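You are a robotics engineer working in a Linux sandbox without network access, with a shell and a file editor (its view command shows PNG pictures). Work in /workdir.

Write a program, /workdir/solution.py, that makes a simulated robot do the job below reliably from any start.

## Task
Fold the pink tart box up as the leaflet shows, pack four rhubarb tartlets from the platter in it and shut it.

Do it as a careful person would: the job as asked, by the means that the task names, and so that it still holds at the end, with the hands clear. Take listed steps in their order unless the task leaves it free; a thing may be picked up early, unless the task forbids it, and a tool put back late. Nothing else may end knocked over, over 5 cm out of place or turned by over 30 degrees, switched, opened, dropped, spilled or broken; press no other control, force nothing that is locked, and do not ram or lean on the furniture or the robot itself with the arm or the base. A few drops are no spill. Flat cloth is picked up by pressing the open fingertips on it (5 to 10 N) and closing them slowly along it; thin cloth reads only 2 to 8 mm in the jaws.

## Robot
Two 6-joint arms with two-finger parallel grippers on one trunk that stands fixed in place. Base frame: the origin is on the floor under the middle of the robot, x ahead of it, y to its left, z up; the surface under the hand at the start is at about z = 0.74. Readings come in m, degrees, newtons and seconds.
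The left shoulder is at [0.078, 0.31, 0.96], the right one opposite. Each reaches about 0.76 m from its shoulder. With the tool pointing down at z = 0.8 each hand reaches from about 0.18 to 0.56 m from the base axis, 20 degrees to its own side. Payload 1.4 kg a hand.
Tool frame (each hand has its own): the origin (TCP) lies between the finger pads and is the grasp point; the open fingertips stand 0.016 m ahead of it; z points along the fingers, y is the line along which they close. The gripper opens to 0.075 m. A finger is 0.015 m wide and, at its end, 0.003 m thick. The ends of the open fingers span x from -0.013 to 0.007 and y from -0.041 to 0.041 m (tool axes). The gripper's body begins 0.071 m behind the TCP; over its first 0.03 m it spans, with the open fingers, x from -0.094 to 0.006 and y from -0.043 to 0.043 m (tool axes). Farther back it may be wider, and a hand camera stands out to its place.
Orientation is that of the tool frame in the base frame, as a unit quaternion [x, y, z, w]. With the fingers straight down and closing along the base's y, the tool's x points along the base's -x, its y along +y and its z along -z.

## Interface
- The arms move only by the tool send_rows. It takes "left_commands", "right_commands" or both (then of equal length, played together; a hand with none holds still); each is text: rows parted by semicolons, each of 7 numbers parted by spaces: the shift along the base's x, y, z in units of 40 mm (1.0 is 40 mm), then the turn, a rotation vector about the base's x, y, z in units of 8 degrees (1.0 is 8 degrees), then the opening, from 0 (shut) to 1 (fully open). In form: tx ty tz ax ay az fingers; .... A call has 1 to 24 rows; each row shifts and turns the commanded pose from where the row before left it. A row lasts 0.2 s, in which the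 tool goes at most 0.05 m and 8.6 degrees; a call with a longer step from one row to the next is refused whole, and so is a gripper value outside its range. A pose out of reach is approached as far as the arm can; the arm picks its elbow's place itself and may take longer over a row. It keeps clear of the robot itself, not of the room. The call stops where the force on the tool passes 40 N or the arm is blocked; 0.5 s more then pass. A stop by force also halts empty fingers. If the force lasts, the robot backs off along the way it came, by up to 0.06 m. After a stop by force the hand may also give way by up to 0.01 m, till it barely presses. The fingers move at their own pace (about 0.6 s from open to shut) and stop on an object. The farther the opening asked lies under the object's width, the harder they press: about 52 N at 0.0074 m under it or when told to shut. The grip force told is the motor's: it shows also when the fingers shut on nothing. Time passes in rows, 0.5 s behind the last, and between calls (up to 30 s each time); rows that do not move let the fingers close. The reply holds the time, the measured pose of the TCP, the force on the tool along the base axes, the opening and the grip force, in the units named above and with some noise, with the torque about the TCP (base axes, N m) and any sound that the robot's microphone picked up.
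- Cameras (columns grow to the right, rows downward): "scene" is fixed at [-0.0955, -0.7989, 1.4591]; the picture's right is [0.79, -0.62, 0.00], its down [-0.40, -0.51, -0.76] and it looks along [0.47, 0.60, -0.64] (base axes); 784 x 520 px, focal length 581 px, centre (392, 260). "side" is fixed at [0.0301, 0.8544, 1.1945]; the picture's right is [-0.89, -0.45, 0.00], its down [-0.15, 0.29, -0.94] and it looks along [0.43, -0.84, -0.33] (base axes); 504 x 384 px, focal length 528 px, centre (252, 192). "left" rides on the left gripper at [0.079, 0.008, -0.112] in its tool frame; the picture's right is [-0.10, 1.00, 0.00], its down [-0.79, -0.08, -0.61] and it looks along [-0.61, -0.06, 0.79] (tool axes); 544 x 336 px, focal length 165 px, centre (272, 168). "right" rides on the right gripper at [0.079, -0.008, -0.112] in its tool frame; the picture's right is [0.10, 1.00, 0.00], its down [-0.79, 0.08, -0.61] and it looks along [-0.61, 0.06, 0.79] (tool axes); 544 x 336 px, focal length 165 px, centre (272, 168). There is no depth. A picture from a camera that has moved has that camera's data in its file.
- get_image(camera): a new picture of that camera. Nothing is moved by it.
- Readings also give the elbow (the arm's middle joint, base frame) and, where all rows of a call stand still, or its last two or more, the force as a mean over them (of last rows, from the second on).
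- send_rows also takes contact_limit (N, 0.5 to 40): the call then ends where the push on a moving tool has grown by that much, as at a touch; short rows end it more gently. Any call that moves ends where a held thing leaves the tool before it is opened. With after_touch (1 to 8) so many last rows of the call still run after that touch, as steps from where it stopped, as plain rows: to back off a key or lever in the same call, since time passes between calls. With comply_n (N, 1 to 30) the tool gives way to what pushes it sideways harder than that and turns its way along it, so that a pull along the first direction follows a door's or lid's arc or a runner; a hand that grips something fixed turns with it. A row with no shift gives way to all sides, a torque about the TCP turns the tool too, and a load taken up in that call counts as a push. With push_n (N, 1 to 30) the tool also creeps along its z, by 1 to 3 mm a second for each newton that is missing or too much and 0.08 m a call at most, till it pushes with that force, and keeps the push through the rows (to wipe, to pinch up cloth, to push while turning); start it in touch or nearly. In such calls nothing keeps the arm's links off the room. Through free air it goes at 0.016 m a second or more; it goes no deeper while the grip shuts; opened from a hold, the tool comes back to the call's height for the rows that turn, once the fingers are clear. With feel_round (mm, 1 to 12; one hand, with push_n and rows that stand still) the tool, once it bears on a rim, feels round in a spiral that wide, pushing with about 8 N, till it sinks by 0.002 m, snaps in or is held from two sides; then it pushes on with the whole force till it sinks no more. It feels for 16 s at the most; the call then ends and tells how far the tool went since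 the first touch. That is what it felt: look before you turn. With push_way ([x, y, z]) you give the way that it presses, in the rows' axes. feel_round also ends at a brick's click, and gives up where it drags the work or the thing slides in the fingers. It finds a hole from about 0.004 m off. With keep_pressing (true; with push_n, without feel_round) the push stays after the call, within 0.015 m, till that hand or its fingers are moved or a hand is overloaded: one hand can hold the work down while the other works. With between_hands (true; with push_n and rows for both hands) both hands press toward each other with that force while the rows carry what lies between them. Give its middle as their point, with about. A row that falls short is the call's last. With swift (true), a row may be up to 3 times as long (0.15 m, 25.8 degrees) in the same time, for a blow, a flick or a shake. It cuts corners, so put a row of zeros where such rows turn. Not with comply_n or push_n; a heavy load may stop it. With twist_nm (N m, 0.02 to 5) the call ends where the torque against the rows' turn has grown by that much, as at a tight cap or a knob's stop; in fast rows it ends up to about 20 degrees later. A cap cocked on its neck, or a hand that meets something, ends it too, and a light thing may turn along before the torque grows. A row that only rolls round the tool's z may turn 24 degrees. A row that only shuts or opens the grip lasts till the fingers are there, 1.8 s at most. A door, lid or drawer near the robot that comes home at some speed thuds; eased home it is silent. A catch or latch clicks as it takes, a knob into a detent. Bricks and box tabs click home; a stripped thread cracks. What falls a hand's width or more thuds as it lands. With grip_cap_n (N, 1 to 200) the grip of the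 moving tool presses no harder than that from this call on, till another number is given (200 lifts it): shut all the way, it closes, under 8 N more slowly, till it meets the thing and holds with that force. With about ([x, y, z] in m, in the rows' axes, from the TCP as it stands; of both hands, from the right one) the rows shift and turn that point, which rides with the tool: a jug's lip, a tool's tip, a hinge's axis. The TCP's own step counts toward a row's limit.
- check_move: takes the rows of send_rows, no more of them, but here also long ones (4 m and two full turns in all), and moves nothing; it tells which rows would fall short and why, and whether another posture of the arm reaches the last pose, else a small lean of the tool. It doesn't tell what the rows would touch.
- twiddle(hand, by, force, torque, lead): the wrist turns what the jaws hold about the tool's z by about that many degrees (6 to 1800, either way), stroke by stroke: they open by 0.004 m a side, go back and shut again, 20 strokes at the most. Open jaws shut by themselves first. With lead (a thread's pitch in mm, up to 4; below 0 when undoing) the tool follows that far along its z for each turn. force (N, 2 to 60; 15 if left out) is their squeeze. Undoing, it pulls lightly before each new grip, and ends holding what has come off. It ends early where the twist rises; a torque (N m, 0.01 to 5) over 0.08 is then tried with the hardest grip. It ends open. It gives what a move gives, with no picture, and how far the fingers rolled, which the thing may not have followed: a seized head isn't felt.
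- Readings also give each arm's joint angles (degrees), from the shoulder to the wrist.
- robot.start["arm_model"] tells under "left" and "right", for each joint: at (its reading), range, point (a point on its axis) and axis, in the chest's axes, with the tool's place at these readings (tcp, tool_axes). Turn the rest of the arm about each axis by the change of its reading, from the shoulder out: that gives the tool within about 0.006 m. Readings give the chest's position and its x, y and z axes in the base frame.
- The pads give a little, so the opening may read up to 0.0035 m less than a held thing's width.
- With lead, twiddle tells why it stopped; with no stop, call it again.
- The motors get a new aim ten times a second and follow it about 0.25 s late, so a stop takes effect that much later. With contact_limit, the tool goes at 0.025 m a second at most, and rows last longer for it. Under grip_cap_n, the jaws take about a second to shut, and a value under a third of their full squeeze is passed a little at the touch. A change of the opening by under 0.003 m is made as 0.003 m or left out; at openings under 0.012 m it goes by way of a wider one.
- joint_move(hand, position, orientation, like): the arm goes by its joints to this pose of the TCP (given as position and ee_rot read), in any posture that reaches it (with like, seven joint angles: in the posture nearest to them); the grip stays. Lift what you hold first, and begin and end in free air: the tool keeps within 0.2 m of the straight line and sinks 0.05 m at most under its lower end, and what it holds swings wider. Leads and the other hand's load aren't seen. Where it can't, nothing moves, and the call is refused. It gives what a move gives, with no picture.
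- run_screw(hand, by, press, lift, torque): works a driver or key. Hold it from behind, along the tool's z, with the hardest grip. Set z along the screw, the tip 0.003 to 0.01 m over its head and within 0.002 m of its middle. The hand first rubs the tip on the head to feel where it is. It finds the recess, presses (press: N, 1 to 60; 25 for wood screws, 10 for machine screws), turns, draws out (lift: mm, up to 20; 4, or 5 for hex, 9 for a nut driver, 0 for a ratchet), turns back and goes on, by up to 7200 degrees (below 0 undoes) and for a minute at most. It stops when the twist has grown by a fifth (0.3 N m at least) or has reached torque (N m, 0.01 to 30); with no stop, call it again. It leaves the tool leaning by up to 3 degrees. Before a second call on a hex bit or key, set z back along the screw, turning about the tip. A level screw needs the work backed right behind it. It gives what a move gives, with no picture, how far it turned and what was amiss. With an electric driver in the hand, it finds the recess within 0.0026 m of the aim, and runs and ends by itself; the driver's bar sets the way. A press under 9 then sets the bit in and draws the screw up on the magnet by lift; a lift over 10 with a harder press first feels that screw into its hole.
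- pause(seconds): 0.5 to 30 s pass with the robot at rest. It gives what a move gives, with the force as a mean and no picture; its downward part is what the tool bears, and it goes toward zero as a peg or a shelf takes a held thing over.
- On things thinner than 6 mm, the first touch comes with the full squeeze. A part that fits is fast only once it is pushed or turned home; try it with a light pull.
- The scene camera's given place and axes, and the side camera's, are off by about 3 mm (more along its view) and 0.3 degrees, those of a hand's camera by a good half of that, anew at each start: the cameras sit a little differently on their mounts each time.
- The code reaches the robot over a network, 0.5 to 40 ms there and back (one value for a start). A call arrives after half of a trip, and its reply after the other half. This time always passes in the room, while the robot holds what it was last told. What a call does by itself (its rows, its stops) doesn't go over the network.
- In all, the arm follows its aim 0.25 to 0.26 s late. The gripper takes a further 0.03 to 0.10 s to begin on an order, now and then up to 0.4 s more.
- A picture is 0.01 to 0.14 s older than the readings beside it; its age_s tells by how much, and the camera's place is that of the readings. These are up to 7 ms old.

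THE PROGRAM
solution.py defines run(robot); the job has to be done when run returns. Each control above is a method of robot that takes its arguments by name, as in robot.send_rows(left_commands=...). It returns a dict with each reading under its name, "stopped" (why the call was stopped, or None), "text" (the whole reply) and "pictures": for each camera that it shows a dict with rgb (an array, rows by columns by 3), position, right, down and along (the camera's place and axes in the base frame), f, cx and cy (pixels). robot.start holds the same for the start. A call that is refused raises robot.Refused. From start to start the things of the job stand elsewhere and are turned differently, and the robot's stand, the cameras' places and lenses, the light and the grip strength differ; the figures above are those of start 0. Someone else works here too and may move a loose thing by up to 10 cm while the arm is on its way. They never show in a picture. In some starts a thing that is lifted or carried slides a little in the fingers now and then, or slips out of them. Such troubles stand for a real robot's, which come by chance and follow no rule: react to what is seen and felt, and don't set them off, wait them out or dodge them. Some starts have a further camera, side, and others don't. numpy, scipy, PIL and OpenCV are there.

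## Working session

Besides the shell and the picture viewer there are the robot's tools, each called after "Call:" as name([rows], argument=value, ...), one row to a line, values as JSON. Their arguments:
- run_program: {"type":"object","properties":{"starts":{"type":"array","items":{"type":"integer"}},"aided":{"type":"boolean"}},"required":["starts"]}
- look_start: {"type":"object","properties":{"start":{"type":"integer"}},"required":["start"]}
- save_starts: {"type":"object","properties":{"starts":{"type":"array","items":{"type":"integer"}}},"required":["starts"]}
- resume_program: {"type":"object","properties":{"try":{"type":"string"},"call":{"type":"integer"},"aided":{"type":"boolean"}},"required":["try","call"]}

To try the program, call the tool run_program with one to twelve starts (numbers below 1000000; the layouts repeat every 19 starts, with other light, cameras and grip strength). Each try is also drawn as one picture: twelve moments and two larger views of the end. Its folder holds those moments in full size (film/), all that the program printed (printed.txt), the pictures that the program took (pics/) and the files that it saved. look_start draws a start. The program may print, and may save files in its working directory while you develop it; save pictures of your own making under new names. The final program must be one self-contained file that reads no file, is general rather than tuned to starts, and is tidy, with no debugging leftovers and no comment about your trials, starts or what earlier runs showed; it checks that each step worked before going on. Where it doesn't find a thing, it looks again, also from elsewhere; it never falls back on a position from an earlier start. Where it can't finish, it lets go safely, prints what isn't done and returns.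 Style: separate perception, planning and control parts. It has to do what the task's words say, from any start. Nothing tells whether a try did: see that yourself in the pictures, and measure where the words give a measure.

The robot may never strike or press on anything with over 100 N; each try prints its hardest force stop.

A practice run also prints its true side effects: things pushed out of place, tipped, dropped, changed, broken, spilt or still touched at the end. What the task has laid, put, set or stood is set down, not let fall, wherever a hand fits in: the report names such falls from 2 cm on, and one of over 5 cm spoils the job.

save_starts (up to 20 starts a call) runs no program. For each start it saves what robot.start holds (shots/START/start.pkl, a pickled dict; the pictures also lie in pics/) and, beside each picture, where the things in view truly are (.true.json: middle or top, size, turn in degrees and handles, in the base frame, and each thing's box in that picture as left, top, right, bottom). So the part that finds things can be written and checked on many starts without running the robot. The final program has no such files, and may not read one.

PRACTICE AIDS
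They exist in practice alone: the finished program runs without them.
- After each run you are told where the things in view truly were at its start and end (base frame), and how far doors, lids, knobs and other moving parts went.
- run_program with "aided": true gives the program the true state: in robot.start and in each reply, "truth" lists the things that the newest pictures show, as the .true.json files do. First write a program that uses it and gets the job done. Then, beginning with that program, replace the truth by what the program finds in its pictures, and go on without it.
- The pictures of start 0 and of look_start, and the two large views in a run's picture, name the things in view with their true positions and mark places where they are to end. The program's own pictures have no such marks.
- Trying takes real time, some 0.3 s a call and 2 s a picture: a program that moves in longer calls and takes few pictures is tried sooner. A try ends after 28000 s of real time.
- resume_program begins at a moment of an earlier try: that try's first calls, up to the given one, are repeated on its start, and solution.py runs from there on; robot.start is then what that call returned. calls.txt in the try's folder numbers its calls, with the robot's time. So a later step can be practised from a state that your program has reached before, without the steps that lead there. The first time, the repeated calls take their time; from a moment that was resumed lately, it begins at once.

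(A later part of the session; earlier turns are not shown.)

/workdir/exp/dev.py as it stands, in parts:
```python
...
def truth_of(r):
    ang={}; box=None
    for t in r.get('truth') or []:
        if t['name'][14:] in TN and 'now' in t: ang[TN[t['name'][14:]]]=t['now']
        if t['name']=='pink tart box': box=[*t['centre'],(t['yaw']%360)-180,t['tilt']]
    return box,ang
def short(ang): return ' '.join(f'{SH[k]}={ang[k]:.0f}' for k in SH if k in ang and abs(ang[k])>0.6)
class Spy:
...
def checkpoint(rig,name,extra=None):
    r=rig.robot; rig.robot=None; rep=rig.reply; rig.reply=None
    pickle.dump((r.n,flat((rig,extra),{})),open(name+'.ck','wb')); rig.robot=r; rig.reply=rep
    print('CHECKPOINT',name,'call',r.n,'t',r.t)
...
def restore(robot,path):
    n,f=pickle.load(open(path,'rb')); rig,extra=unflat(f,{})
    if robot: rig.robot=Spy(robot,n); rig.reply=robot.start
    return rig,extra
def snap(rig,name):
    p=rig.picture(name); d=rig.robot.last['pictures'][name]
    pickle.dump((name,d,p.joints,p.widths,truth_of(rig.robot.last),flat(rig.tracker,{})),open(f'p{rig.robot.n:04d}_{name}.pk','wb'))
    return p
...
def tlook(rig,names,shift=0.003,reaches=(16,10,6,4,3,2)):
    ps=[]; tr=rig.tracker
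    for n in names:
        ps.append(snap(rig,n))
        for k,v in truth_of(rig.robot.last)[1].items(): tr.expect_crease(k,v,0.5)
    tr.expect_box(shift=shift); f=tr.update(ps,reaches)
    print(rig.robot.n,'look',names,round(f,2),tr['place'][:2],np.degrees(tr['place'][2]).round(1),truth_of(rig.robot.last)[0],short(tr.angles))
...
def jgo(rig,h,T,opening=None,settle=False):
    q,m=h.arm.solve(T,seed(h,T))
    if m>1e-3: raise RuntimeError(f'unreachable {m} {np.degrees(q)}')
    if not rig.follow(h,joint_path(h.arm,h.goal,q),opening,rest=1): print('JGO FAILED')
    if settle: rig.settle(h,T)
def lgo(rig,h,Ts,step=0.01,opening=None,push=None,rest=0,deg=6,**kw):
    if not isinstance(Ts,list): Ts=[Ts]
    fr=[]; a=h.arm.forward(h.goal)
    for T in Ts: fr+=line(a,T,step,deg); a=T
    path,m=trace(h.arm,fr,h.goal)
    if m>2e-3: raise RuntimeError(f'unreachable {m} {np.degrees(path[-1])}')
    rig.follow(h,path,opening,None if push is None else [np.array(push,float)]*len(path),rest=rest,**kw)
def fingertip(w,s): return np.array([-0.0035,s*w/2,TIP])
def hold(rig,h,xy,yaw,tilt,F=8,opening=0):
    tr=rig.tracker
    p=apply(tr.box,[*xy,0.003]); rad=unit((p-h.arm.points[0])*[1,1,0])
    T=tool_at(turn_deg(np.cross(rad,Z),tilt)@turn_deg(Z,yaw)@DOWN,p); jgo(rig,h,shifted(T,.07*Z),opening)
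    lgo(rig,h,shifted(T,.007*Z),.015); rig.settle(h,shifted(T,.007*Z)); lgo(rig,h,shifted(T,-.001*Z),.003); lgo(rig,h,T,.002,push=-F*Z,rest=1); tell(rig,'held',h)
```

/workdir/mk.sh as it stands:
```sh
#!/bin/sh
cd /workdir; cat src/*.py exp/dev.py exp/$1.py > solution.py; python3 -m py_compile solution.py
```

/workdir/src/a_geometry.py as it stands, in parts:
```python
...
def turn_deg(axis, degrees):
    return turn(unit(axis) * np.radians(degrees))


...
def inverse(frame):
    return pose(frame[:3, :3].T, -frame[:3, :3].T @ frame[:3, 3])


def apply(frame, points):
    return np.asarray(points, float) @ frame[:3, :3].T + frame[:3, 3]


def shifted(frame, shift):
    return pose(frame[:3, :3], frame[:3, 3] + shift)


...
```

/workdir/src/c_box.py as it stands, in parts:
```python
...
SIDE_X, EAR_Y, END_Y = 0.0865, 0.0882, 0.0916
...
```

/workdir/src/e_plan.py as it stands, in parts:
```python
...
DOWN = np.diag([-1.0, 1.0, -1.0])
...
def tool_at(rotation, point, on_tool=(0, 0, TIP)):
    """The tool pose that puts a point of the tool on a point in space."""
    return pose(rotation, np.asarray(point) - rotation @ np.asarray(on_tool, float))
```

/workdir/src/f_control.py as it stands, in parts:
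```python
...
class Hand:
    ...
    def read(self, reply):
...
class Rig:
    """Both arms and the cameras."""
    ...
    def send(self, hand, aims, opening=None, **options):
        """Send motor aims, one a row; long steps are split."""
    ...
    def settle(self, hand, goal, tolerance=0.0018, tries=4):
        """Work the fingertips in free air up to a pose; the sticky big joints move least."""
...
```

Call:
run_program(starts=[16], aided=true)

```text
start 16: the program ran to its end; ended at 51 s after 32 calls; force stops 0; side effects: pie box is still touched; picture: runs/010_start16/film.png
truly, at the start (base frame, m): pink tart box middle [0.365, -0.046, 0.741], turned -169.0 degrees; rhubarb tartlet middle [0.386, 0.232, 0.76], turned -79.0 degrees; pink tart box inside top [0.365, -0.047, 0.743], turned -169.0 degrees; rhubarb tartlet middle [0.37, 0.319, 0.76], turned -42.0 degrees; rhubarb tartlet middle [0.294, 0.215, 0.76], turned -5.0 degrees; rhubarb tartlet middle [0.278, 0.302, 0.76], turned 32.0 degrees; pink tart box right front ear middle [0.233, 0.049, 0.741], turned to -0.0 degrees (shut 90.0, open 0.0); pink tart box front wall middle [0.343, 0.069, 0.741], turned to -0.0 degrees (shut 90.0, open 0.0); pink tart box wall top middle [0.338, 0.097, 0.741], turned to -0.0 degrees (shut 90.0, open 0.0); pink tart box inner wall middle [0.333, 0.124, 0.741], turned to 0.0 degrees (shut 90.0, open 0.0); pink tart box right side middle [0.255, -0.066, 0.741], turned to 0.0 degrees (shut 90.0, open 0.0); platter middle [0.332, 0.267, 0.744], turned 101.0 degrees; pink tart box left front ear middle [0.453, 0.09, 0.741], turned to -0.0 degrees (shut 90.0, open 0.0); pink tart box left side middle [0.474, -0.025, 0.741], turned to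 0.0 degrees (shut 90.0, open 0.0); pink tart box right back ear middle [0.276, -0.18, 0.741], turned to 0.0 degrees (shut 90.0, open 0.0); pink tart box back wall middle [0.386, -0.161, 0.741], turned to -0.0 degrees (shut 90.0, open 0.0)
truly, at the end (base frame, m): pink tart box middle [0.362, -0.045, 0.741], turned -169.0 degrees; rhubarb tartlet middle [0.386, 0.232, 0.76], turned -79.0 degrees; pink tart box inside top [0.362, -0.047, 0.743], turned -169.0 degrees; rhubarb tartlet middle [0.37, 0.319, 0.76], turned -42.0 degrees; rhubarb tartlet middle [0.294, 0.215, 0.76], turned -5.0 degrees; rhubarb tartlet middle [0.278, 0.302, 0.76], turned 32.0 degrees; pink tart box right side middle [0.252, -0.066, 0.746], turned to 9.3 degrees (shut 90.0, open 0.0); pink tart box right back ear middle [0.274, -0.18, 0.746], turned to 0.0 degrees (shut 90.0, open 0.0); pink tart box back wall middle [0.383, -0.16, 0.742], turned to 0.0 degrees (shut 90.0, open 0.0); pink tart box right front ear middle [0.23, 0.049, 0.746], turned to 0.0 degrees (shut 90.0, open 0.0); pink tart box front wall middle [0.34, 0.069, 0.742], turned to 0.0 degrees (shut 90.0, open 0.0); pink tart box wall top middle [0.334, 0.097, 0.742], turned to -0.0 degrees (shut 90.0, open 0.0); pink tart box right lid wing middle [0.305, -0.292, 0.742], turned to 0.0 degrees (shut 90.0, open 0.0); pink tart box left side middle [0.471, -0.025, 0.742], turned to 0.0 degrees (shut 90.0, open 0.0); pink tart box lid middle [0.404, -0.27, 0.742], turned to -0.0 degrees (shut 90.0, open 0.0); pink tart box inner wall middle [0.329, 0.125, 0.742], turned to -0.0 degrees (shut 90.0, open 0.0)
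truly, parts that move: pink tart box right front ear turns from 90 (shut) to 0 (open) degrees: -0 at the start, -0 to -0 on the way, 0 at the end; pink tart box front wall turns from 90 (shut) to 0 (open) degrees: -0 at the start, -0 to -0 on the way, 0 at the end; pink tart box wall top turns from 90 (shut) to 0 (open) degrees: -0 at the start, -0 to -0 on the way, -0 at the end; pink tart box inner wall turns from 90 (shut) to 0 (open) degrees: 0 at the start, 0 to 0 on the way, -0 at the end; pink tart box right side turns from 90 (shut) to 0 (open) degrees: 0 at the start, 0 to 28.7 on the way, 9.3 at the end; pink tart box left front ear turns from 90 (shut) to 0 (open) degrees: -0 at the start, -0 to -0 on the way, -0 at the end; pink tart box left side turns from 90 (shut) to 0 (open) degrees: 0 at the start, 0 to 0 on the way, 0 at the end; pink tart box right back ear turns from 90 (shut) to 0 (open) degrees: 0 at the start, 0 to 0 on the way, 0 at the end
6 look ['right'] 0.64 [ 0.3614 -0.044 ] 10.2 [0.365, -0.046, 0.741, 11.0, 0] 
8 press [-144.8   -0.3] [-70.    1.9] [-0.5 21.1] 0.1 0.365 0 0.0
9 closed [-139.5   -0.5] [-74.3   1.7] [ 1.2 20.7] 11.5 0.362 0 -0.0
10 tilt0 [-138.9    0.7] [-73.6   1.8] [-3.7 15.7] 11.3 0.362 0 1.5
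11 tilt2 [-138.4    2.9] [-73.4   1.7] [-2.8 15. ] 11.0 0.362 0 4.2
12 tilt4 [-138.3    4.9] [-73.4   1.6] [-3.8 14.3] 10.1 0.362 0 6.6
13 tilt6 [-137.8    7.1] [-73.1   1.8] [-3.6 14.8] 10.0 0.362 0 9.2
14 tilt8 [-137.4    9.4] [-73.1   1.8] [-4.2 15. ] 8.1 0.362 0 11.9
15 tilt10 [-136.5   11.6] [-72.8   1.8] [-4.3 14.5] 6.8 0.362 0 14.5
16 tilt13 [-123.7   12. ] [-75.1   2.1] [-1.5 13.8] 0.2 0.36 0 1.1
19 look ['right'] 0.59 [ 0.3583 -0.0444] 10.3 [0.361, -0.046, 0.742, 11.0, 0] N=1
21 press [-143.9   -0.9] [-69.5   1.4] [ 2.  26.1] 0.0 0.361 0 1.1
22 closed [-140.4   -0.9] [-73.7   1.4] [-0.8 27.9] 16.1 0.357 0 1.1
23 tilt0 [-139.8    0.4] [-73.1   1.5] [-4.5 22.8] 16.0 0.357 0 2.6
24 tilt2 [-139.5    3.3] [-73.1   1.7] [-3.9 23. ] 17.0 0.357 0 5.9
25 tilt4 [-139.3    4.9] [-72.9   1.6] [-5.9 22.7] 16.1 0.357 0 7.8
26 tilt6 [-138.7    7.5] [-72.9   1.8] [-4.5 23.9] 17.7 0.357 0 10.8
27 tilt8 [-138.3    9.4] [-72.6   1.7] [-3.8 23.9] 16.8 0.357 0 13.2
28 tilt10 [-137.4   11.9] [-72.4   1.7] [-5.1 23.9] 16.9 0.357 0 16.3
29 tilt13 [-136.2   15.1] [-72.3   1.8] [-5.1 24.3] 16.7 0.358 0 20.4
30 tilt16 [-134.8   18.3] [-71.9   1.8] [-4.2 23.8] 16.0 0.358 0 24.5
31 tilt20 [-132.6   21.3] [-77.3   1.9] [-3.7 24. ] 9.3 0.358 0 28.7
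32 tilt25 [-127.5   22.2] [-83.3   1.8] [-2.7 22.5] 0.2 0.362 0 9.3
```

```bash
cd /workdir && cat >> exp/dev.py <<'E'
def start16(robot):
    rig=Rig(Spy(robot)); tr=rig.tracker
    tr.state,tr.covariance=pickle.load(open('/workdir/cal16.pkl','rb'))
    for h in rig.hands.values(): h.goal=h.q
    return rig
def tips(rig,h,tag):
    T=inverse(rig.tracker.box)@h.pose; b,a=truth_of(rig.robot.last)
    print(rig.robot.n,tag,(apply(T,fingertip(h.width,1))*1e3).round(0),(apply(T,fingertip(h.width,-1))*1e3).round(0),h.force.round(0),rig.reply[h.side+'_grasp_force'],b and (b[0],b[1],b[3],b[4]),short(a))
    return a
E
cat > exp/e7.py <<'E'
def run(robot):
    rig=start16(robot); tr=rig.tracker; L,R=rig.hands['left'],rig.hands['right']
    B=tr.box
    Rm=lambda a: turn_deg(Y,a)@turn_deg(Z,90)@DOWN   # tool x=-Y, tool y=-X
    at=lambda a,z,x=-0.069,w=0.075,y=-0.03,s=-1: B@tool_at(Rm(a),[x,y,z],fingertip(w,s))
    jgo(rig,R,at(-1.7,0.05),0.075); F=22
    lgo(rig,R,at(-1.7,0.008),opening=0.075); rig.settle(R,at(-1.7,0.008)); tlook(rig,['right']); B=tr.box; R.goal=R.q
    lgo(rig,R,at(-1.7,0.001),.002)
    lgo(rig,R,at(-1.7,0.001),.002,push=-F*Z)
    rig.send(R,[R.aim]*3,0.0,grip_cap_n=16); tips(rig,R,'closed')
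    for a in (10,20,30,40,50):
        w=R.width; x=apply(inverse(B)@R.pose,fingertip(w,-1))[0]
        lgo(rig,R,at(a,0.001,x,w),push=-F*Z,deg=2); n=tips(rig,R,f'tilt{a}')['near']
        if n<a/2: break
    rig.send(R,[R.aim]*3,0.075); tips(rig,R,'opened')
    lgo(rig,R,at(a,0.06)); tips(rig,R,'up')
    lgo(rig,R,at(0,0.06)); tlook(rig,['right']); B=tr.box
    checkpoint(rig,'creased')
E
./mk.sh e7
```

```text
(no output)
```

Call:
run_program(starts=[16], aided=true)

```text
start 16: the program ran to its end; ended at 27 s after 15 calls; force stops 0; side effects: none; picture: runs/011_start16/film.png
truly, at the start (base frame, m): pink tart box middle [0.365, -0.046, 0.741], turned -169.0 degrees; rhubarb tartlet middle [0.386, 0.232, 0.76], turned -79.0 degrees; pink tart box inside top [0.365, -0.047, 0.743], turned -169.0 degrees; rhubarb tartlet middle [0.37, 0.319, 0.76], turned -42.0 degrees; rhubarb tartlet middle [0.294, 0.215, 0.76], turned -5.0 degrees; rhubarb tartlet middle [0.278, 0.302, 0.76], turned 32.0 degrees; pink tart box right front ear middle [0.233, 0.049, 0.741], turned to -0.0 degrees (shut 90.0, open 0.0); pink tart box front wall middle [0.343, 0.069, 0.741], turned to -0.0 degrees (shut 90.0, open 0.0); pink tart box wall top middle [0.338, 0.097, 0.741], turned to -0.0 degrees (shut 90.0, open 0.0); pink tart box inner wall middle [0.333, 0.124, 0.741], turned to 0.0 degrees (shut 90.0, open 0.0); pink tart box right side middle [0.255, -0.066, 0.741], turned to 0.0 degrees (shut 90.0, open 0.0); platter middle [0.332, 0.267, 0.744], turned 101.0 degrees; pink tart box left front ear middle [0.453, 0.09, 0.741], turned to -0.0 degrees (shut 90.0, open 0.0); pink tart box left side middle [0.474, -0.025, 0.741], turned to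 0.0 degrees (shut 90.0, open 0.0); pink tart box right back ear middle [0.276, -0.18, 0.741], turned to 0.0 degrees (shut 90.0, open 0.0); pink tart box back wall middle [0.386, -0.161, 0.741], turned to -0.0 degrees (shut 90.0, open 0.0)
truly, at the end (base frame, m): pink tart box middle [0.363, -0.046, 0.742], turned -169.0 degrees; rhubarb tartlet middle [0.386, 0.232, 0.76], turned -79.0 degrees; pink tart box inside top [0.363, -0.047, 0.743], turned -169.0 degrees; rhubarb tartlet middle [0.37, 0.319, 0.76], turned -42.0 degrees; rhubarb tartlet middle [0.294, 0.215, 0.76], turned -5.0 degrees; rhubarb tartlet middle [0.278, 0.302, 0.76], turned 32.0 degrees; pink tart box right side middle [0.254, -0.066, 0.747], turned to 11.7 degrees (shut 90.0, open 0.0); pink tart box right back ear middle [0.275, -0.18, 0.747], turned to 0.0 degrees (shut 90.0, open 0.0); pink tart box back wall middle [0.384, -0.161, 0.742], turned to 0.1 degrees (shut 90.0, open 0.0); pink tart box right front ear middle [0.232, 0.049, 0.747], turned to 0.0 degrees (shut 90.0, open 0.0); pink tart box front wall middle [0.341, 0.069, 0.742], turned to 0.1 degrees (shut 90.0, open 0.0); pink tart box right lid wing middle [0.305, -0.292, 0.742], turned to 0.0 degrees (shut 90.0, open 0.0); pink tart box wall top middle [0.336, 0.097, 0.742], turned to -0.0 degrees (shut 90.0, open 0.0); pink tart box left side middle [0.473, -0.025, 0.742], turned to 0.0 degrees (shut 90.0, open 0.0); pink tart box lid middle [0.405, -0.27, 0.742], turned to -0.1 degrees (shut 90.0, open 0.0); platter middle [0.332, 0.267, 0.744], turned 101.0 degrees
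truly, parts that move: pink tart box right front ear turns from 90 (shut) to 0 (open) degrees: -0 at the start, -0 to -0 on the way, 0 at the end; pink tart box front wall turns from 90 (shut) to 0 (open) degrees: -0 at the start, -0 to 0.1 on the way, 0.1 at the end; pink tart box wall top turns from 90 (shut) to 0 (open) degrees: -0 at the start, -0 to -0 on the way, -0 at the end; pink tart box inner wall turns from 90 (shut) to 0 (open) degrees: 0 at the start, 0 to 0 on the way, -0 at the end; pink tart box right side turns from 90 (shut) to 0 (open) degrees: 0 at the start, 0 to 28.2 on the way, 11.7 at the end; pink tart box left front ear turns from 90 (shut) to 0 (open) degrees: -0 at the start, -0 to -0 on the way, -0 at the end; pink tart box left side turns from 90 (shut) to 0 (open) degrees: 0 at the start, 0 to 0 on the way, 0 at the end; pink tart box right back ear turns from 90 (shut) to 0 (open) degrees: 0 at the start, 0 to 0 on the way, 0 at the end
5 look ['right'] 0.67 [ 0.3609 -0.0447] 10.3 [0.365, -0.046, 0.741, 11.0, 0] 
8 closed [-141.  -32.   -1.] [-77. -32.   1.] [-1. -0. 28.] 12.5 (0.361, -0.046, 11.0, 0) 
9 tilt10 [-137.  -30.   11.] [-74. -30.   2.] [-5. -1. 24.] 16.2 (0.361, -0.046, 11.0, 0) N=14
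10 tilt20 [-132.  -29.   22.] [-75. -29.   2.] [-3. -1. 23.] 10.0 (0.361, -0.046, 11.0, 0) N=28
11 tilt30 [-117.  -28.   22.] [-80. -28.   1.] [-2. -2. 22.] 0.1 (0.363, -0.046, 11.0, 0) N=12
12 opened [-140.  -28.   41.] [-79. -28.   1.] [-4. -0. 25.] 0.0 (0.363, -0.046, 11.0, 0) N=12
13 up [-136.  -26.   95.] [-72. -26.  57.] [ 1.  0. -1.] 0.1 (0.363, -0.046, 11.0, 0) N=12
15 look ['right'] 0.65 [ 0.3602 -0.0453] 10.2 [0.363, -0.046, 0.742, 11.0, 0] N=12
CHECKPOINT creased call 15 t 27.4
```

```bash
cd /workdir && cat > exp/e8.py <<'E'
def run(robot):
    rig,_=restore(robot,'/workdir/runs/011_start16/creased.ck'); tr=rig.tracker; L,R=rig.hands['left'],rig.hands['right']
    B=tr.box
    Rm=lambda a: turn_deg(Y,a)@turn_deg(X,10)@turn_deg(Z,90)@DOWN   # tool x=-Y, tool y=-X
    at=lambda a,x,z,w=0.075,y=-0.05,s=1: B@tool_at(Rm(a),[x,y,z],fingertip(w,s))
    lgo(rig,R,at(0,-0.145,0.03))
    hold(rig,L,(0.0,0.07),-60,35,14,0.0)
    lgo(rig,R,at(-2,-0.145,0.003),0.004)
    arc=lambda a,r=0.05,dz=0.008: at(0,-SIDE_X-r*np.cos(np.radians(a)),max(0.003,r*np.sin(np.radians(a))-dz))
    lgo(rig,R,arc(12),0.004,push=3*X); tips(rig,R,'at')
    prev=12
    for goal in (45,70,90,110,130,150):
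        def P(a): return arc(a) if a<=90 else arc(a,0.042,0)
        lgo(rig,R,[P(a) for a in np.arange(prev,goal+1,5)],0.004,push=4*X); tips(rig,R,f'to{goal}')
        lgo(rig,R,[P(a) for a in np.arange(goal,goal-36,-5)],0.006,push=-1*X); tips(rig,R,'back'); prev=goal-35
    snap(rig,'right'); snap(rig,'side');tips(rig,R,'pic')
    lgo(rig,R,[P(a) for a in np.arange(115,60,-5)],0.006,push=-1*X); tips(rig,R,'back')
    for k in range(3): rig.robot.pause(seconds=5); tips(rig,R,'wait')
    checkpoint(rig,'end')
E
./mk.sh e8
```

```text
(no output)
```

Call:
resume_program(try="runs/011_start16", call=15, aided=true)

```text
start 16: the program ran to its end; ended at 101 s after 29 calls; force stops 0; side effects: pie box is still touched; picture: runs/012_start16/film.png
truly, at the start (base frame, m): pink tart box middle [0.365, -0.046, 0.741], turned -169.0 degrees; rhubarb tartlet middle [0.386, 0.232, 0.76], turned -79.0 degrees; pink tart box inside top [0.365, -0.047, 0.743], turned -169.0 degrees; rhubarb tartlet middle [0.37, 0.319, 0.76], turned -42.0 degrees; rhubarb tartlet middle [0.294, 0.215, 0.76], turned -5.0 degrees; rhubarb tartlet middle [0.278, 0.302, 0.76], turned 32.0 degrees; pink tart box right front ear middle [0.233, 0.049, 0.741], turned to -0.0 degrees (shut 90.0, open 0.0); pink tart box front wall middle [0.343, 0.069, 0.741], turned to -0.0 degrees (shut 90.0, open 0.0); pink tart box wall top middle [0.338, 0.097, 0.741], turned to -0.0 degrees (shut 90.0, open 0.0); pink tart box inner wall middle [0.333, 0.124, 0.741], turned to 0.0 degrees (shut 90.0, open 0.0); pink tart box right side middle [0.255, -0.066, 0.741], turned to 0.0 degrees (shut 90.0, open 0.0); platter middle [0.332, 0.267, 0.744], turned 101.0 degrees;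 pink tart box left front ear middle [0.453, 0.09, 0.741], turned to -0.0 degrees (shut 90.0, open 0.0); pink tart box left side middle [0.474, -0.025, 0.741], turned to 0.0 degrees (shut 90.0, open 0.0); pink tart box right back ear middle [0.276, -0.18, 0.741], turned to 0.0 degrees (shut 90.0, open 0.0); pink tart box back wall middle [0.386, -0.161, 0.741], turned to -0.0 degrees (shut 90.0, open 0.0)
truly, at the end (base frame, m): pink tart box middle [0.369, -0.031, 0.741], turned -162.0 degrees; rhubarb tartlet middle [0.386, 0.232, 0.76], turned -79.0 degrees; pink tart box inside top [0.369, -0.033, 0.743], turned -162.0 degrees; rhubarb tartlet middle [0.37, 0.319, 0.76], turned -42.0 degrees; rhubarb tartlet middle [0.294, 0.215, 0.76], turned -5.0 degrees; rhubarb tartlet middle [0.278, 0.302, 0.76], turned 32.0 degrees; pink tart box front wall middle [0.333, 0.08, 0.742], turned to 0.6 degrees (shut 90.0, open 0.0); pink tart box wall top middle [0.324, 0.107, 0.742], turned to -0.0 degrees (shut 90.0, open 0.0); pink tart box right side middle [0.263, -0.066, 0.747], turned to 13.7 degrees (shut 90.0, open 0.0); pink tart box right back ear middle [0.299, -0.176, 0.747], turned to 0.0 degrees (shut 90.0, open 0.0); pink tart box inner wall middle [0.315, 0.133, 0.742], turned to -0.0 degrees (shut 90.0, open 0.0); pink tart box right front ear middle [0.227, 0.046, 0.747], turned to 0.0 degrees (shut 90.0, open 0.0); pink tart box back wall middle [0.405, -0.143, 0.741], turned to -0.0 degrees (shut 90.0, open 0.0); pink tart box left front ear middle [0.439, 0.115, 0.742], turned to 0.6 degrees (shut 90.0, open 0.0); pink tart box left side middle [0.475, 0.003, 0.742], turned to 0.0 degrees (shut 90.0, open 0.0); pink tart box right lid wing middle [0.344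, -0.283, 0.742], turned to 0.0 degrees (shut 90.0, open 0.0)
truly, parts that move: pink tart box right front ear turns from 90 (shut) to 0 (open) degrees: -0 at the start, -0 to -0 on the way, 0 at the end; pink tart box front wall turns from 90 (shut) to 0 (open) degrees: -0 at the start, -0 to 0.6 on the way, 0.6 at the end; pink tart box wall top turns from 90 (shut) to 0 (open) degrees: -0 at the start, -0 to -0 on the way, -0 at the end; pink tart box inner wall turns from 90 (shut) to 0 (open) degrees: 0 at the start, 0 to 0 on the way, -0 at the end; pink tart box right side turns from 90 (shut) to 0 (open) degrees: 0 at the start, 0 to 28.2 on the way, 13.7 at the end; pink tart box left front ear turns from 90 (shut) to 0 (open) degrees: -0 at the start, -0 to 0.6 on the way, 0.6 at the end; pink tart box left side turns from 90 (shut) to 0 (open) degrees: 0 at the start, 0 to 0 on the way, 0 at the end; pink tart box right back ear turns from 90 (shut) to 0 (open) degrees: 0 at the start, 0 to 0 on the way, 0 at the end
   ! 17 left hand out of reach, approached as far as the arm can row 11 (row 11: the arm would meet the other arm; short by 0.028 m and 4.0 degrees)
JGO FAILED
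24 held tip [-8.7 77.3  2.6] F [ 2.2 -1.2  3.9] w 0.0 [0.36, -0.042, 0.741, 11.0, 0] N=12
26 at [-129.  -50.    2.] [-54. -50.   4.] [-4. -2.  0.] 1.1 (0.364, -0.037, 14.0, 0) N=12
27 to45 [-100.  -43.   29.] [-25. -42.  35.] [-0.  0. -1.] 0.0 (0.368, -0.034, 16.0, 0) N=13
28 back [-143.  -51.    6.] [-68. -52.   4.] [-0. -1.  6.] 0.1 (0.368, -0.034, 16.0, 0) N=13
29 to70 [-76. -44.  41.] [ -2. -43.  48.] [-2. -1.  0.] 0.0 (0.37, -0.033, 18.0, 0) N=14
30 back [-138.  -52.   20.] [-64. -52.  17.] [ 0. -0.  1.] 0.0 (0.37, -0.032, 18.0, 0) N=14
31 to90 [-58. -44.  45.] [ 16. -44.  53.] [-2. -0.  0.] 0.0 (0.37, -0.032, 18.0, 0) N=14
32 back [-124.  -52.   31.] [-49. -52.  29.] [ 2.  0. -1.] 0.0 (0.37, -0.032, 18.0, 0) N=14
33 to110 [-44. -45.  44.] [ 30. -45.  52.] [-2. -1.  0.] 0.2 (0.369, -0.032, 18.0, 0) N=14
34 back [-108.  -52.   39.] [-33. -52.  37.] [ 2.  1. -0.] 0.1 (0.369, -0.032, 18.0, 0) N=14
35 to130 [-32. -44.  36.] [ 42. -43.  44.] [-2. -2.  0.] 0.1 (0.369, -0.032, 18.0, 0) N=14
36 back [-91. -51.  39.] [-16. -52.  37.] [ 3.  1. -2.] 0.1 (0.369, -0.032, 18.0, 0) N=14
37 to150 [-21. -44.  25.] [ 53. -44.  33.] [-2.  0.  1.] 0.1 (0.369, -0.032, 18.0, 0) N=14
38 back [-78. -52.  35.] [ -4. -53.  32.] [2. 1. 0.] 0.0 (0.369, -0.032, 18.0, 0) N=14
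40 pic [-78. -52.  35.] [ -4. -53.  32.] [2. 1. 0.] 0.0 (0.369, -0.032, 18.0, 0) N=14
41 back [-116.  -53.   35.] [-42. -53.  33.] [ 2.  1. -2.] 0.0 (0.369, -0.032, 18.0, 0) N=14
42 wait [-116.  -53.   35.] [-42. -53.  33.] [ 2.  1. -2.] 0.0 (0.369, -0.032, 18.0, 0) N=14
43 wait [-116.  -53.   35.] [-42. -53.  33.] [ 2.  1. -2.] 0.0 (0.369, -0.032, 18.0, 0) N=14
44 wait [-116.  -53.   35.] [-42. -53.  33.] [ 2.  1. -2.] 0.0 (0.369, -0.031, 18.0, 0) N=14
CHECKPOINT end call 44 t 100.6
```

```bash
cd /workdir && cat > exp/e8.py <<'E'
def run(robot):
    rig,_=restore(robot,'/workdir/runs/011_start16/creased.ck'); tr=rig.tracker; L,R=rig.hands['left'],rig.hands['right']
    B=tr.box
    Rm=lambda a: turn_deg(Y,a)@turn_deg(X,10)@turn_deg(Z,90)@DOWN   # tool x=-Y, tool y=-X
    at=lambda a,x,z,w=0.075,y=-0.06,s=1: B@tool_at(Rm(a),[x,y,z],fingertip(w,s))
    lgo(rig,R,at(0,-0.145,0.06,y=-0.2),0.03)
    hold(rig,L,(0.03,0.075),-60,35,20,0.04)
    lgo(rig,R,at(-6,-0.143,0.04),0.03)
    lgo(rig,R,at(-6,-0.143,0.004),0.004); rig.settle(R,at(-6,-0.143,0.003));  tips(rig,R,'at')
    arc=lambda a,r=0.05,dz=0.008: at(-6,-SIDE_X-r*np.cos(np.radians(a)),max(0.003,r*np.sin(np.radians(a))-dz))
    lgo(rig,R,arc(12),0.004); lgo(rig,R,arc(12),0.004,push=6*X); tips(rig,R,'at')
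    prev=12
    for goal in (45,70,90,110,130,150):
        def P(a): return arc(a) if a<=90 else arc(a,0.042,0)
        lgo(rig,R,[P(a) for a in np.arange(prev,goal+1,5)],0.004,push=5*X); a=tips(rig,R,f'to{goal}')
        if a.get('near',goal)<goal/2: return
        lgo(rig,R,[P(a) for a in np.arange(goal,goal-36,-5)],0.006,push=0*X); tips(rig,R,'back'); prev=goal-35
    snap(rig,'right'); snap(rig,'side');tips(rig,R,'pic')
    lgo(rig,R,[P(a) for a in np.arange(115,60,-5)],0.006,push=-1*X); tips(rig,R,'back')
    for k in range(2): rig.robot.pause(seconds=5); tips(rig,R,'wait')
    checkpoint(rig,'end')
E
./mk.sh e8
```

```text
(no output)
```

Call:
resume_program(try="runs/011_start16", call=15, aided=true)

```text
start 16: the program ran to its end; ended at 59 s after 18 calls; force stops 0; side effects: pie box is still touched; picture: runs/013_start16/film.png
truly, at the start (base frame, m): pink tart box middle [0.365, -0.046, 0.741], turned -169.0 degrees; rhubarb tartlet middle [0.386, 0.232, 0.76], turned -79.0 degrees; pink tart box inside top [0.365, -0.047, 0.743], turned -169.0 degrees; rhubarb tartlet middle [0.37, 0.319, 0.76], turned -42.0 degrees; rhubarb tartlet middle [0.294, 0.215, 0.76], turned -5.0 degrees; rhubarb tartlet middle [0.278, 0.302, 0.76], turned 32.0 degrees; pink tart box right front ear middle [0.233, 0.049, 0.741], turned to -0.0 degrees (shut 90.0, open 0.0); pink tart box front wall middle [0.343, 0.069, 0.741], turned to -0.0 degrees (shut 90.0, open 0.0); pink tart box wall top middle [0.338, 0.097, 0.741], turned to -0.0 degrees (shut 90.0, open 0.0); pink tart box inner wall middle [0.333, 0.124, 0.741], turned to 0.0 degrees (shut 90.0, open 0.0); pink tart box right side middle [0.255, -0.066, 0.741], turned to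 0.0 degrees (shut 90.0, open 0.0); platter middle [0.332, 0.267, 0.744], turned 101.0 degrees; pink tart box left front ear middle [0.453, 0.09, 0.741], turned to -0.0 degrees (shut 90.0, open 0.0); pink tart box left side middle [0.474, -0.025, 0.741], turned to 0.0 degrees (shut 90.0, open 0.0); pink tart box right back ear middle [0.276, -0.18, 0.741], turned to 0.0 degrees (shut 90.0, open 0.0); pink tart box back wall middle [0.386, -0.161, 0.741], turned to -0.0 degrees (shut 90.0, open 0.0)
truly, at the end (base frame, m): pink tart box middle [0.366, -0.047, 0.741], turned -168.0 degrees; rhubarb tartlet middle [0.386, 0.232, 0.76], turned -79.0 degrees; pink tart box inside top [0.367, -0.048, 0.743], turned -168.0 degrees; rhubarb tartlet middle [0.37, 0.319, 0.76], turned -42.0 degrees; rhubarb tartlet middle [0.294, 0.215, 0.76], turned -5.0 degrees; rhubarb tartlet middle [0.278, 0.302, 0.76], turned 32.0 degrees; pink tart box front wall middle [0.342, 0.068, 0.742], turned to 0.5 degrees (shut 90.0, open 0.0); pink tart box wall top middle [0.337, 0.095, 0.742], turned to -0.0 degrees (shut 90.0, open 0.0); pink tart box inner wall middle [0.331, 0.123, 0.742], turned to -0.0 degrees (shut 90.0, open 0.0); pink tart box left front ear middle [0.451, 0.091, 0.742], turned to 0.5 degrees (shut 90.0, open 0.0); pink tart box back wall middle [0.39, -0.161, 0.742], turned to 0.1 degrees (shut 90.0, open 0.0); pink tart box right back ear middle [0.281, -0.183, 0.745], turned to 0.0 degrees (shut 90.0, open 0.0); pink tart box right side middle [0.257, -0.07, 0.745], turned to 8.9 degrees (shut 90.0, open 0.0); pink tart box left side middle [0.476, -0.024, 0.742], turned to 0.0 degrees (shut 90.0, open 0.0); pink tart box right front ear middle [0.233, 0.045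, 0.745], turned to 0.0 degrees (shut 90.0, open 0.0); pink tart box left back ear middle [0.499, -0.138, 0.742], turned to 0.0 degrees (shut 90.0, open 0.0)
truly, parts that move: pink tart box right front ear turns from 90 (shut) to 0 (open) degrees: -0 at the start, -0 to -0 on the way, 0 at the end; pink tart box front wall turns from 90 (shut) to 0 (open) degrees: -0 at the start, -0 to 0.5 on the way, 0.5 at the end; pink tart box wall top turns from 90 (shut) to 0 (open) degrees: -0 at the start, -0 to -0 on the way, -0 at the end; pink tart box inner wall turns from 90 (shut) to 0 (open) degrees: 0 at the start, 0 to 0 on the way, -0 at the end; pink tart box right side turns from 90 (shut) to 0 (open) degrees: 0 at the start, 0 to 33.5 on the way, 8.9 at the end; pink tart box left front ear turns from 90 (shut) to 0 (open) degrees: -0 at the start, -0 to 0.5 on the way, 0.5 at the end; pink tart box left side turns from 90 (shut) to 0 (open) degrees: 0 at the start, 0 to 0 on the way, 0 at the end; pink tart box right back ear turns from 90 (shut) to 0 (open) degrees: 0 at the start, 0 to 0 on the way, 0 at the end
22 held tip [21.7 73.6  2.2] F [ 4.1 -2.2 11.1] w 39.7 [0.364, -0.048, 0.741, 10.0, 0] 
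28 at [-144.  -61.    2.] [-70. -61.  10.] [-1. -1.  1.] 0.1 (0.364, -0.047, 10.0, 0) N=12
30 at [-131.  -60.    4.] [-57. -60.  12.] [-6. -2.  0.] 1.5 (0.365, -0.047, 11.0, 0) N=12
31 to45 [-122.  -62.   21.] [-47. -62.  30.] [-3. -1. -5.] 2.4 (0.366, -0.047, 12.0, 0) N=34
32 back [-129.  -60.    6.] [-55. -60.  15.] [ 1. -1.  4.] 0.0 (0.366, -0.047, 12.0, 0) N=2
33 to70 [-63. -59.  47.] [  9. -59.  65.] [-2. -1.  1.] 0.1 (0.366, -0.047, 12.0, 0) N=9
```

```bash
cd /workdir && python3 - <<'E'
s=open('exp/e8.py').read()
i=s.index("    prev=12")
s=s[:i]+'''    prev=12
    checkpoint(rig,'at')
    for goal in (55,90,110,130,150):
        def P(a): return arc(a,dz=0.01) if a<=90 else arc(a,0.040,0)
        lgo(rig,R,[P(a) for a in np.arange(prev,goal+1,5)],0.004,push=6*X); a=tips(rig,R,f'to{goal}')
        if a.get('near',goal)<goal/2: return
        n=a['near']
        if n<100: lgo(rig,R,shifted(R.pose,-0.035*X),0.006)
        else: lgo(rig,R,[P(a) for a in np.arange(n,n-50,-10)],0.006)
        prev=tips(rig,R,'back')['near']
        rig.robot.pause(seconds=4); tips(rig,R,'wait')
    snap(rig,'right'); snap(rig,'side')
    for k in range(2): rig.robot.pause(seconds=10); tips(rig,R,'wait')
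    checkpoint(rig,'end')
'''
open('exp/e8.py','w').write(s)
E
./mk.sh e8
```

```text
(no output)
```

Call:
resume_program(try="runs/011_start16", call=15, aided=true)

```text
start 16: the program ran to its end; ended at 65 s after 18 calls; force stops 0; side effects: pie box is still touched; picture: runs/014_start16/film.png
truly, at the start (base frame, m): pink tart box middle [0.365, -0.046, 0.741], turned -169.0 degrees; rhubarb tartlet middle [0.386, 0.232, 0.76], turned -79.0 degrees; pink tart box inside top [0.365, -0.047, 0.743], turned -169.0 degrees; rhubarb tartlet middle [0.37, 0.319, 0.76], turned -42.0 degrees; rhubarb tartlet middle [0.294, 0.215, 0.76], turned -5.0 degrees; rhubarb tartlet middle [0.278, 0.302, 0.76], turned 32.0 degrees; pink tart box right front ear middle [0.233, 0.049, 0.741], turned to -0.0 degrees (shut 90.0, open 0.0); pink tart box front wall middle [0.343, 0.069, 0.741], turned to -0.0 degrees (shut 90.0, open 0.0); pink tart box wall top middle [0.338, 0.097, 0.741], turned to -0.0 degrees (shut 90.0, open 0.0); pink tart box inner wall middle [0.333, 0.124, 0.741], turned to 0.0 degrees (shut 90.0, open 0.0); pink tart box right side middle [0.255, -0.066, 0.741], turned to 0.0 degrees (shut 90.0, open 0.0); platter middle [0.332, 0.267, 0.744], turned 101.0 degrees; pink tart box left front ear middle [0.453, 0.09, 0.741], turned to -0.0 degrees (shut 90.0, open 0.0); pink tart box left side middle [0.474, -0.025, 0.741], turned to 0.0 degrees (shut 90.0, open 0.0); pink tart box right back ear middle [0.276, -0.18, 0.741], turned to 0.0 degrees (shut 90.0, open 0.0); pink tart box back wall middle [0.386, -0.161, 0.741], turned to -0.0 degrees (shut 90.0, open 0.0)
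truly, at the end (base frame, m): pink tart box middle [0.371, -0.045, 0.741], turned -165.0 degrees; rhubarb tartlet middle [0.386, 0.232, 0.76], turned -79.0 degrees; pink tart box inside top [0.371, -0.046, 0.743], turned -165.0 degrees; rhubarb tartlet middle [0.37, 0.319, 0.76], turned -42.0 degrees; rhubarb tartlet middle [0.294, 0.215, 0.76], turned -5.0 degrees; rhubarb tartlet middle [0.278, 0.302, 0.76], turned 32.0 degrees; pink tart box front wall middle [0.341, 0.068, 0.742], turned to 0.9 degrees (shut 90.0, open 0.0); pink tart box wall top middle [0.334, 0.096, 0.742], turned to -0.0 degrees (shut 90.0, open 0.0); pink tart box inner wall middle [0.327, 0.123, 0.743], turned to -0.0 degrees (shut 90.0, open 0.0); pink tart box left front ear middle [0.449, 0.097, 0.742], turned to 1.1 degrees (shut 90.0, open 0.0); pink tart box back wall middle [0.4, -0.158, 0.742], turned to 0.4 degrees (shut 90.0, open 0.0); pink tart box left side middle [0.479, -0.016, 0.742], turned to 0.0 degrees (shut 90.0, open 0.0); pink tart box right back ear middle [0.293, -0.185, 0.747], turned to 0.0 degrees (shut 90.0, open 0.0); pink tart box right side middle [0.263, -0.073, 0.747], turned to 13.7 degrees (shut 90.0, open 0.0); pink tart box right front ear middle [0.234, 0.041, 0.747], turned to 0.0 degrees (shut 90.0, open 0.0); pink tart box left back ear middle [0.508, -0.129, 0.742], turned to 0.0 degrees (shut 90.0, open 0.0)
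truly, parts that move: pink tart box right front ear turns from 90 (shut) to 0 (open) degrees: -0 at the start, -0 to -0 on the way, 0 at the end; pink tart box front wall turns from 90 (shut) to 0 (open) degrees: -0 at the start, -0 to 1.1 on the way, 0.9 at the end; pink tart box wall top turns from 90 (shut) to 0 (open) degrees: -0 at the start, -0 to -0 on the way, -0 at the end; pink tart box inner wall turns from 90 (shut) to 0 (open) degrees: 0 at the start, 0 to 0 on the way, -0 at the end; pink tart box right side turns from 90 (shut) to 0 (open) degrees: 0 at the start, 0 to 35.2 on the way, 13.7 at the end; pink tart box left front ear turns from 90 (shut) to 0 (open) degrees: -0 at the start, -0 to 1.1 on the way, 1.1 at the end; pink tart box left side turns from 90 (shut) to 0 (open) degrees: 0 at the start, 0 to 0 on the way, 0 at the end; pink tart box right back ear turns from 90 (shut) to 0 (open) degrees: 0 at the start, 0 to 0 on the way, 0 at the end
23 held tip [21.8 73.4  2.1] F [ 4.9 -3.3 11.6] w 39.7 [0.365, -0.048, 0.741, 10.0, 0] 
26 at [-143.  -60.    2.] [-69. -61.  10.] [-1. -2.  1.] 0.0 (0.365, -0.048, 10.0, 0) N=12
28 at [-132.  -59.    4.] [-57. -59.  12.] [-6. -1.  1.] 1.9 (0.365, -0.048, 11.0, 0) N=12
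CHECKPOINT at call 28 t 46.2
29 to55 [-113.  -64.   25.] [-39. -64.  34.] [-4. -2. -5.] 1.5 (0.371, -0.045, 15.0, 1) N=35 fr=1 bk=-2 FF=1
30 back [-148.  -60.   25.] [-74. -60.  34.] [ 2.  1. -1.] 0.1 (0.371, -0.045, 15.0, 0) N=14 fr=1 FF=1
31 wait [-148.  -60.   25.] [-74. -60.  34.] [ 2.  1. -1.] 0.1 (0.371, -0.045, 15.0, 0) N=14 fr=1 FF=1
33 to90 [-40. -55.  51.] [ 32. -55.  72.] [-2. -1.  0.] 0.1 (0.371, -0.045, 15.0, 0) N=14 fr=1 FF=1
```

```bash
cd /workdir && cat > exp/e9.py <<'E'
def run(robot):
    rig,_=restore(robot,'/workdir/runs/011_start16/creased.ck'); tr=rig.tracker; L,R=rig.hands['left'],rig.hands['right']
    B=tr.box; F=15
    Rm=lambda a: turn_deg(Y,a)@turn_deg(Z,90)@DOWN   # tool x=-Y, tool y=-X
    at=lambda a,z,x=-0.071,w=0.075,y=-0.03,s=-1: B@tool_at(Rm(a),[x,y,z],fingertip(w,s))
    lgo(rig,R,at(-1,0.008)); rig.settle(R,at(-1,0.008)); lgo(rig,R,at(-1,0.001),.003); lgo(rig,R,at(-1,0.001),push=-F*Z)
    rig.send(R,[R.aim]*3,0.0,grip_cap_n=20); tips(rig,R,'closed')
    for a in (15,30,45):
        w=R.width; x=apply(inverse(B)@R.pose,fingertip(w,-1))[0]
        lgo(rig,R,at(a,0.001,x,w),push=-F*Z,deg=3); tips(rig,R,f'tilt{a}')
    rig.send(R,[R.aim]*3,0.075); tips(rig,R,'opened')
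    lgo(rig,R,at(a,0.012)); lgo(rig,R,at(0,0.012)); tlook(rig,['right']); B=tr.box
    lgo(rig,R,at(0,0.001,-0.078),.003); lgo(rig,R,at(0,0.001,-0.078),push=-5*Z)
    for w in (0.05,0.04,0.03,0.02,0.01,0.0):
        lgo(rig,R,at(0,0.002,-0.084,max(w,R.width-0.012)),opening=w,push=-3*Z,rest=1,grip_cap_n=200); tips(rig,R,f'w{w}')
    checkpoint(rig,'upright')
    if R.width>0.02: return
    for goal in (0,20,40,55):
        lgo(rig,R,at(goal,0.003,-0.084,0.003),push=-3*Z,deg=3); tips(rig,R,f'over{goal}')
        lgo(rig,R,at(goal-15,0.005,-0.078,0.003),deg=3,opening=0.06,rest=2); n=tips(rig,R,'free')['near']
        lgo(rig,R,at(0,0.004,-0.084,0.003),deg=5); tips(rig,R,'free')
        rig.send(R,[R.aim]*3,0.0)
E
./mk.sh e9
```

```text
(no output)
```

Call:
resume_program(try="runs/011_start16", call=15, aided=true)

```text
start 16: the program crashed; ended at 41 s after 7 calls; force stops 0; side effects: pie box is still touched; pie box right side is still touched; picture: runs/015_start16/film.png
truly, at the start (base frame, m): pink tart box middle [0.365, -0.046, 0.741], turned -169.0 degrees; rhubarb tartlet middle [0.386, 0.232, 0.76], turned -79.0 degrees; pink tart box inside top [0.365, -0.047, 0.743], turned -169.0 degrees; rhubarb tartlet middle [0.37, 0.319, 0.76], turned -42.0 degrees; rhubarb tartlet middle [0.294, 0.215, 0.76], turned -5.0 degrees; rhubarb tartlet middle [0.278, 0.302, 0.76], turned 32.0 degrees; pink tart box right front ear middle [0.233, 0.049, 0.741], turned to -0.0 degrees (shut 90.0, open 0.0); pink tart box front wall middle [0.343, 0.069, 0.741], turned to -0.0 degrees (shut 90.0, open 0.0); pink tart box wall top middle [0.338, 0.097, 0.741], turned to -0.0 degrees (shut 90.0, open 0.0); pink tart box inner wall middle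 [0.333, 0.124, 0.741], turned to 0.0 degrees (shut 90.0, open 0.0); pink tart box right side middle [0.255, -0.066, 0.741], turned to 0.0 degrees (shut 90.0, open 0.0); platter middle [0.332, 0.267, 0.744], turned 101.0 degrees; pink tart box left front ear middle [0.453, 0.09, 0.741], turned to -0.0 degrees (shut 90.0, open 0.0); pink tart box left side middle [0.474, -0.025, 0.741], turned to 0.0 degrees (shut 90.0, open 0.0); pink tart box right back ear middle [0.276, -0.18, 0.741], turned to 0.0 degrees (shut 90.0, open 0.0); pink tart box back wall middle [0.386, -0.161, 0.741], turned to -0.0 degrees (shut 90.0, open 0.0)
truly, at the end (base frame, m): pink tart box middle [0.364, -0.045, 0.741], turned -170.0 degrees; rhubarb tartlet middle [0.386, 0.232, 0.76], turned -79.0 degrees; pink tart box inside top [0.364, -0.047, 0.743], turned -170.0 degrees; rhubarb tartlet middle [0.37, 0.319, 0.76], turned -42.0 degrees; rhubarb tartlet middle [0.294, 0.215, 0.76], turned -5.0 degrees; rhubarb tartlet middle [0.278, 0.302, 0.76], turned 32.0 degrees; pink tart box right side middle [0.26, -0.064, 0.758], turned to 41.6 degrees (shut 90.0, open 0.0); pink tart box right back ear middle [0.281, -0.178, 0.758], turned to 0.0 degrees (shut 90.0, open 0.0); pink tart box back wall middle [0.385, -0.16, 0.741], turned to 0.0 degrees (shut 90.0, open 0.0); pink tart box right front ear middle [0.24, 0.052, 0.758], turned to 0.0 degrees (shut 90.0, open 0.0); pink tart box front wall middle [0.343, 0.07, 0.742], turned to 0.0 degrees (shut 90.0, open 0.0); pink tart box right lid wing middle [0.306, -0.291, 0.742], turned to 0.0 degrees (shut 90.0, open 0.0); pink tart box wall top middle [0.338, 0.098, 0.742], turned to -0.0 degrees (shut 90.0, open 0.0); pink tart box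 left side middle [0.474, -0.025, 0.742], turned to 0.0 degrees (shut 90.0, open 0.0); pink tart box lid middle [0.405, -0.269, 0.742], turned to -0.0 degrees (shut 90.0, open 0.0); pink tart box inner wall middle [0.333, 0.125, 0.742], turned to -0.0 degrees (shut 90.0, open 0.0)
truly, parts that move: pink tart box right front ear turns from 90 (shut) to 0 (open) degrees: -0 at the start, -0 to -0 on the way, 0 at the end; pink tart box front wall turns from 90 (shut) to 0 (open) degrees: -0 at the start, -0 to 0.1 on the way, 0 at the end; pink tart box wall top turns from 90 (shut) to 0 (open) degrees: -0 at the start, -0 to -0 on the way, -0 at the end; pink tart box inner wall turns from 90 (shut) to 0 (open) degrees: 0 at the start, 0 to 0 on the way, -0 at the end; pink tart box right side turns from 90 (shut) to 0 (open) degrees: 0 at the start, 0 to 41.6 on the way, 41.6 at the end; pink tart box left front ear turns from 90 (shut) to 0 (open) degrees: -0 at the start, -0 to -0 on the way, -0 at the end; pink tart box left side turns from 90 (shut) to 0 (open) degrees: 0 at the start, 0 to 0 on the way, 0 at the end; pink tart box right back ear turns from 90 (shut) to 0 (open) degrees: 0 at the start, 0 to 0 on the way, 0 at the end
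20 closed [-138.  -31.   -1.] [-77. -31.   2.] [-2.  0. 20.] 16.4 (0.359, -0.046, 11.0, 0) N=12
21 tilt15 [-131.  -28.   14.] [-85. -28.   2.] [-4. -1. 15.] 2.0 (0.364, -0.045, 10.0, 0) N=27
22 tilt30 [-125.  -27.   25.] [-85. -27.   2.] [-4. -1. 16.] 17.1 (0.364, -0.045, 10.0, 0) N=42
Traceback (most recent call last):
  File "solution.py", line 829, in run
    lgo(rig,R,at(a,0.001,x,w),push=-F*Z,deg=3); tips(rig,R,f'tilt{a}')
    ~~~^^^^^^^^^^^^^^^^^^^^^^^^^^^^^^^^^^^^^^^
  File "solution.py", line 803, in lgo
    if m>2e-3: raise RuntimeError(f'unreachable {m} {np.degrees(path[-1])}')
               ^^^^^^^^^^^^^^^^^^^^^^^^^^^^^^^^^^^^^^^^^^^^^^^^^^^^^^^^^^^^^
RuntimeError: unreachable 0.0025473303793236207 [ 38.4447  67.3466  66.5367  88.      70.1962 -69.4963]
```

```bash
cd /workdir && sed -i 's/for a in (15,30,45):/for a in (15,30,40):/; s/for goal in (0,20,40,55):/for goal in (0,20,38):/' exp/e9.py && sed -i 's/if m>2e-3: raise RuntimeError(f.unreachable {m} {np.degrees(path\[-1\])}.)/if m>2e-3: print("MISS",round(m,4),np.degrees(path[-1]).round())/' exp/dev.py && grep -n MISS exp/dev.py && ./mk.sh e9
```

```text
75:    if m>2e-3: print("MISS",round(m,4),np.degrees(path[-1]).round())
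```

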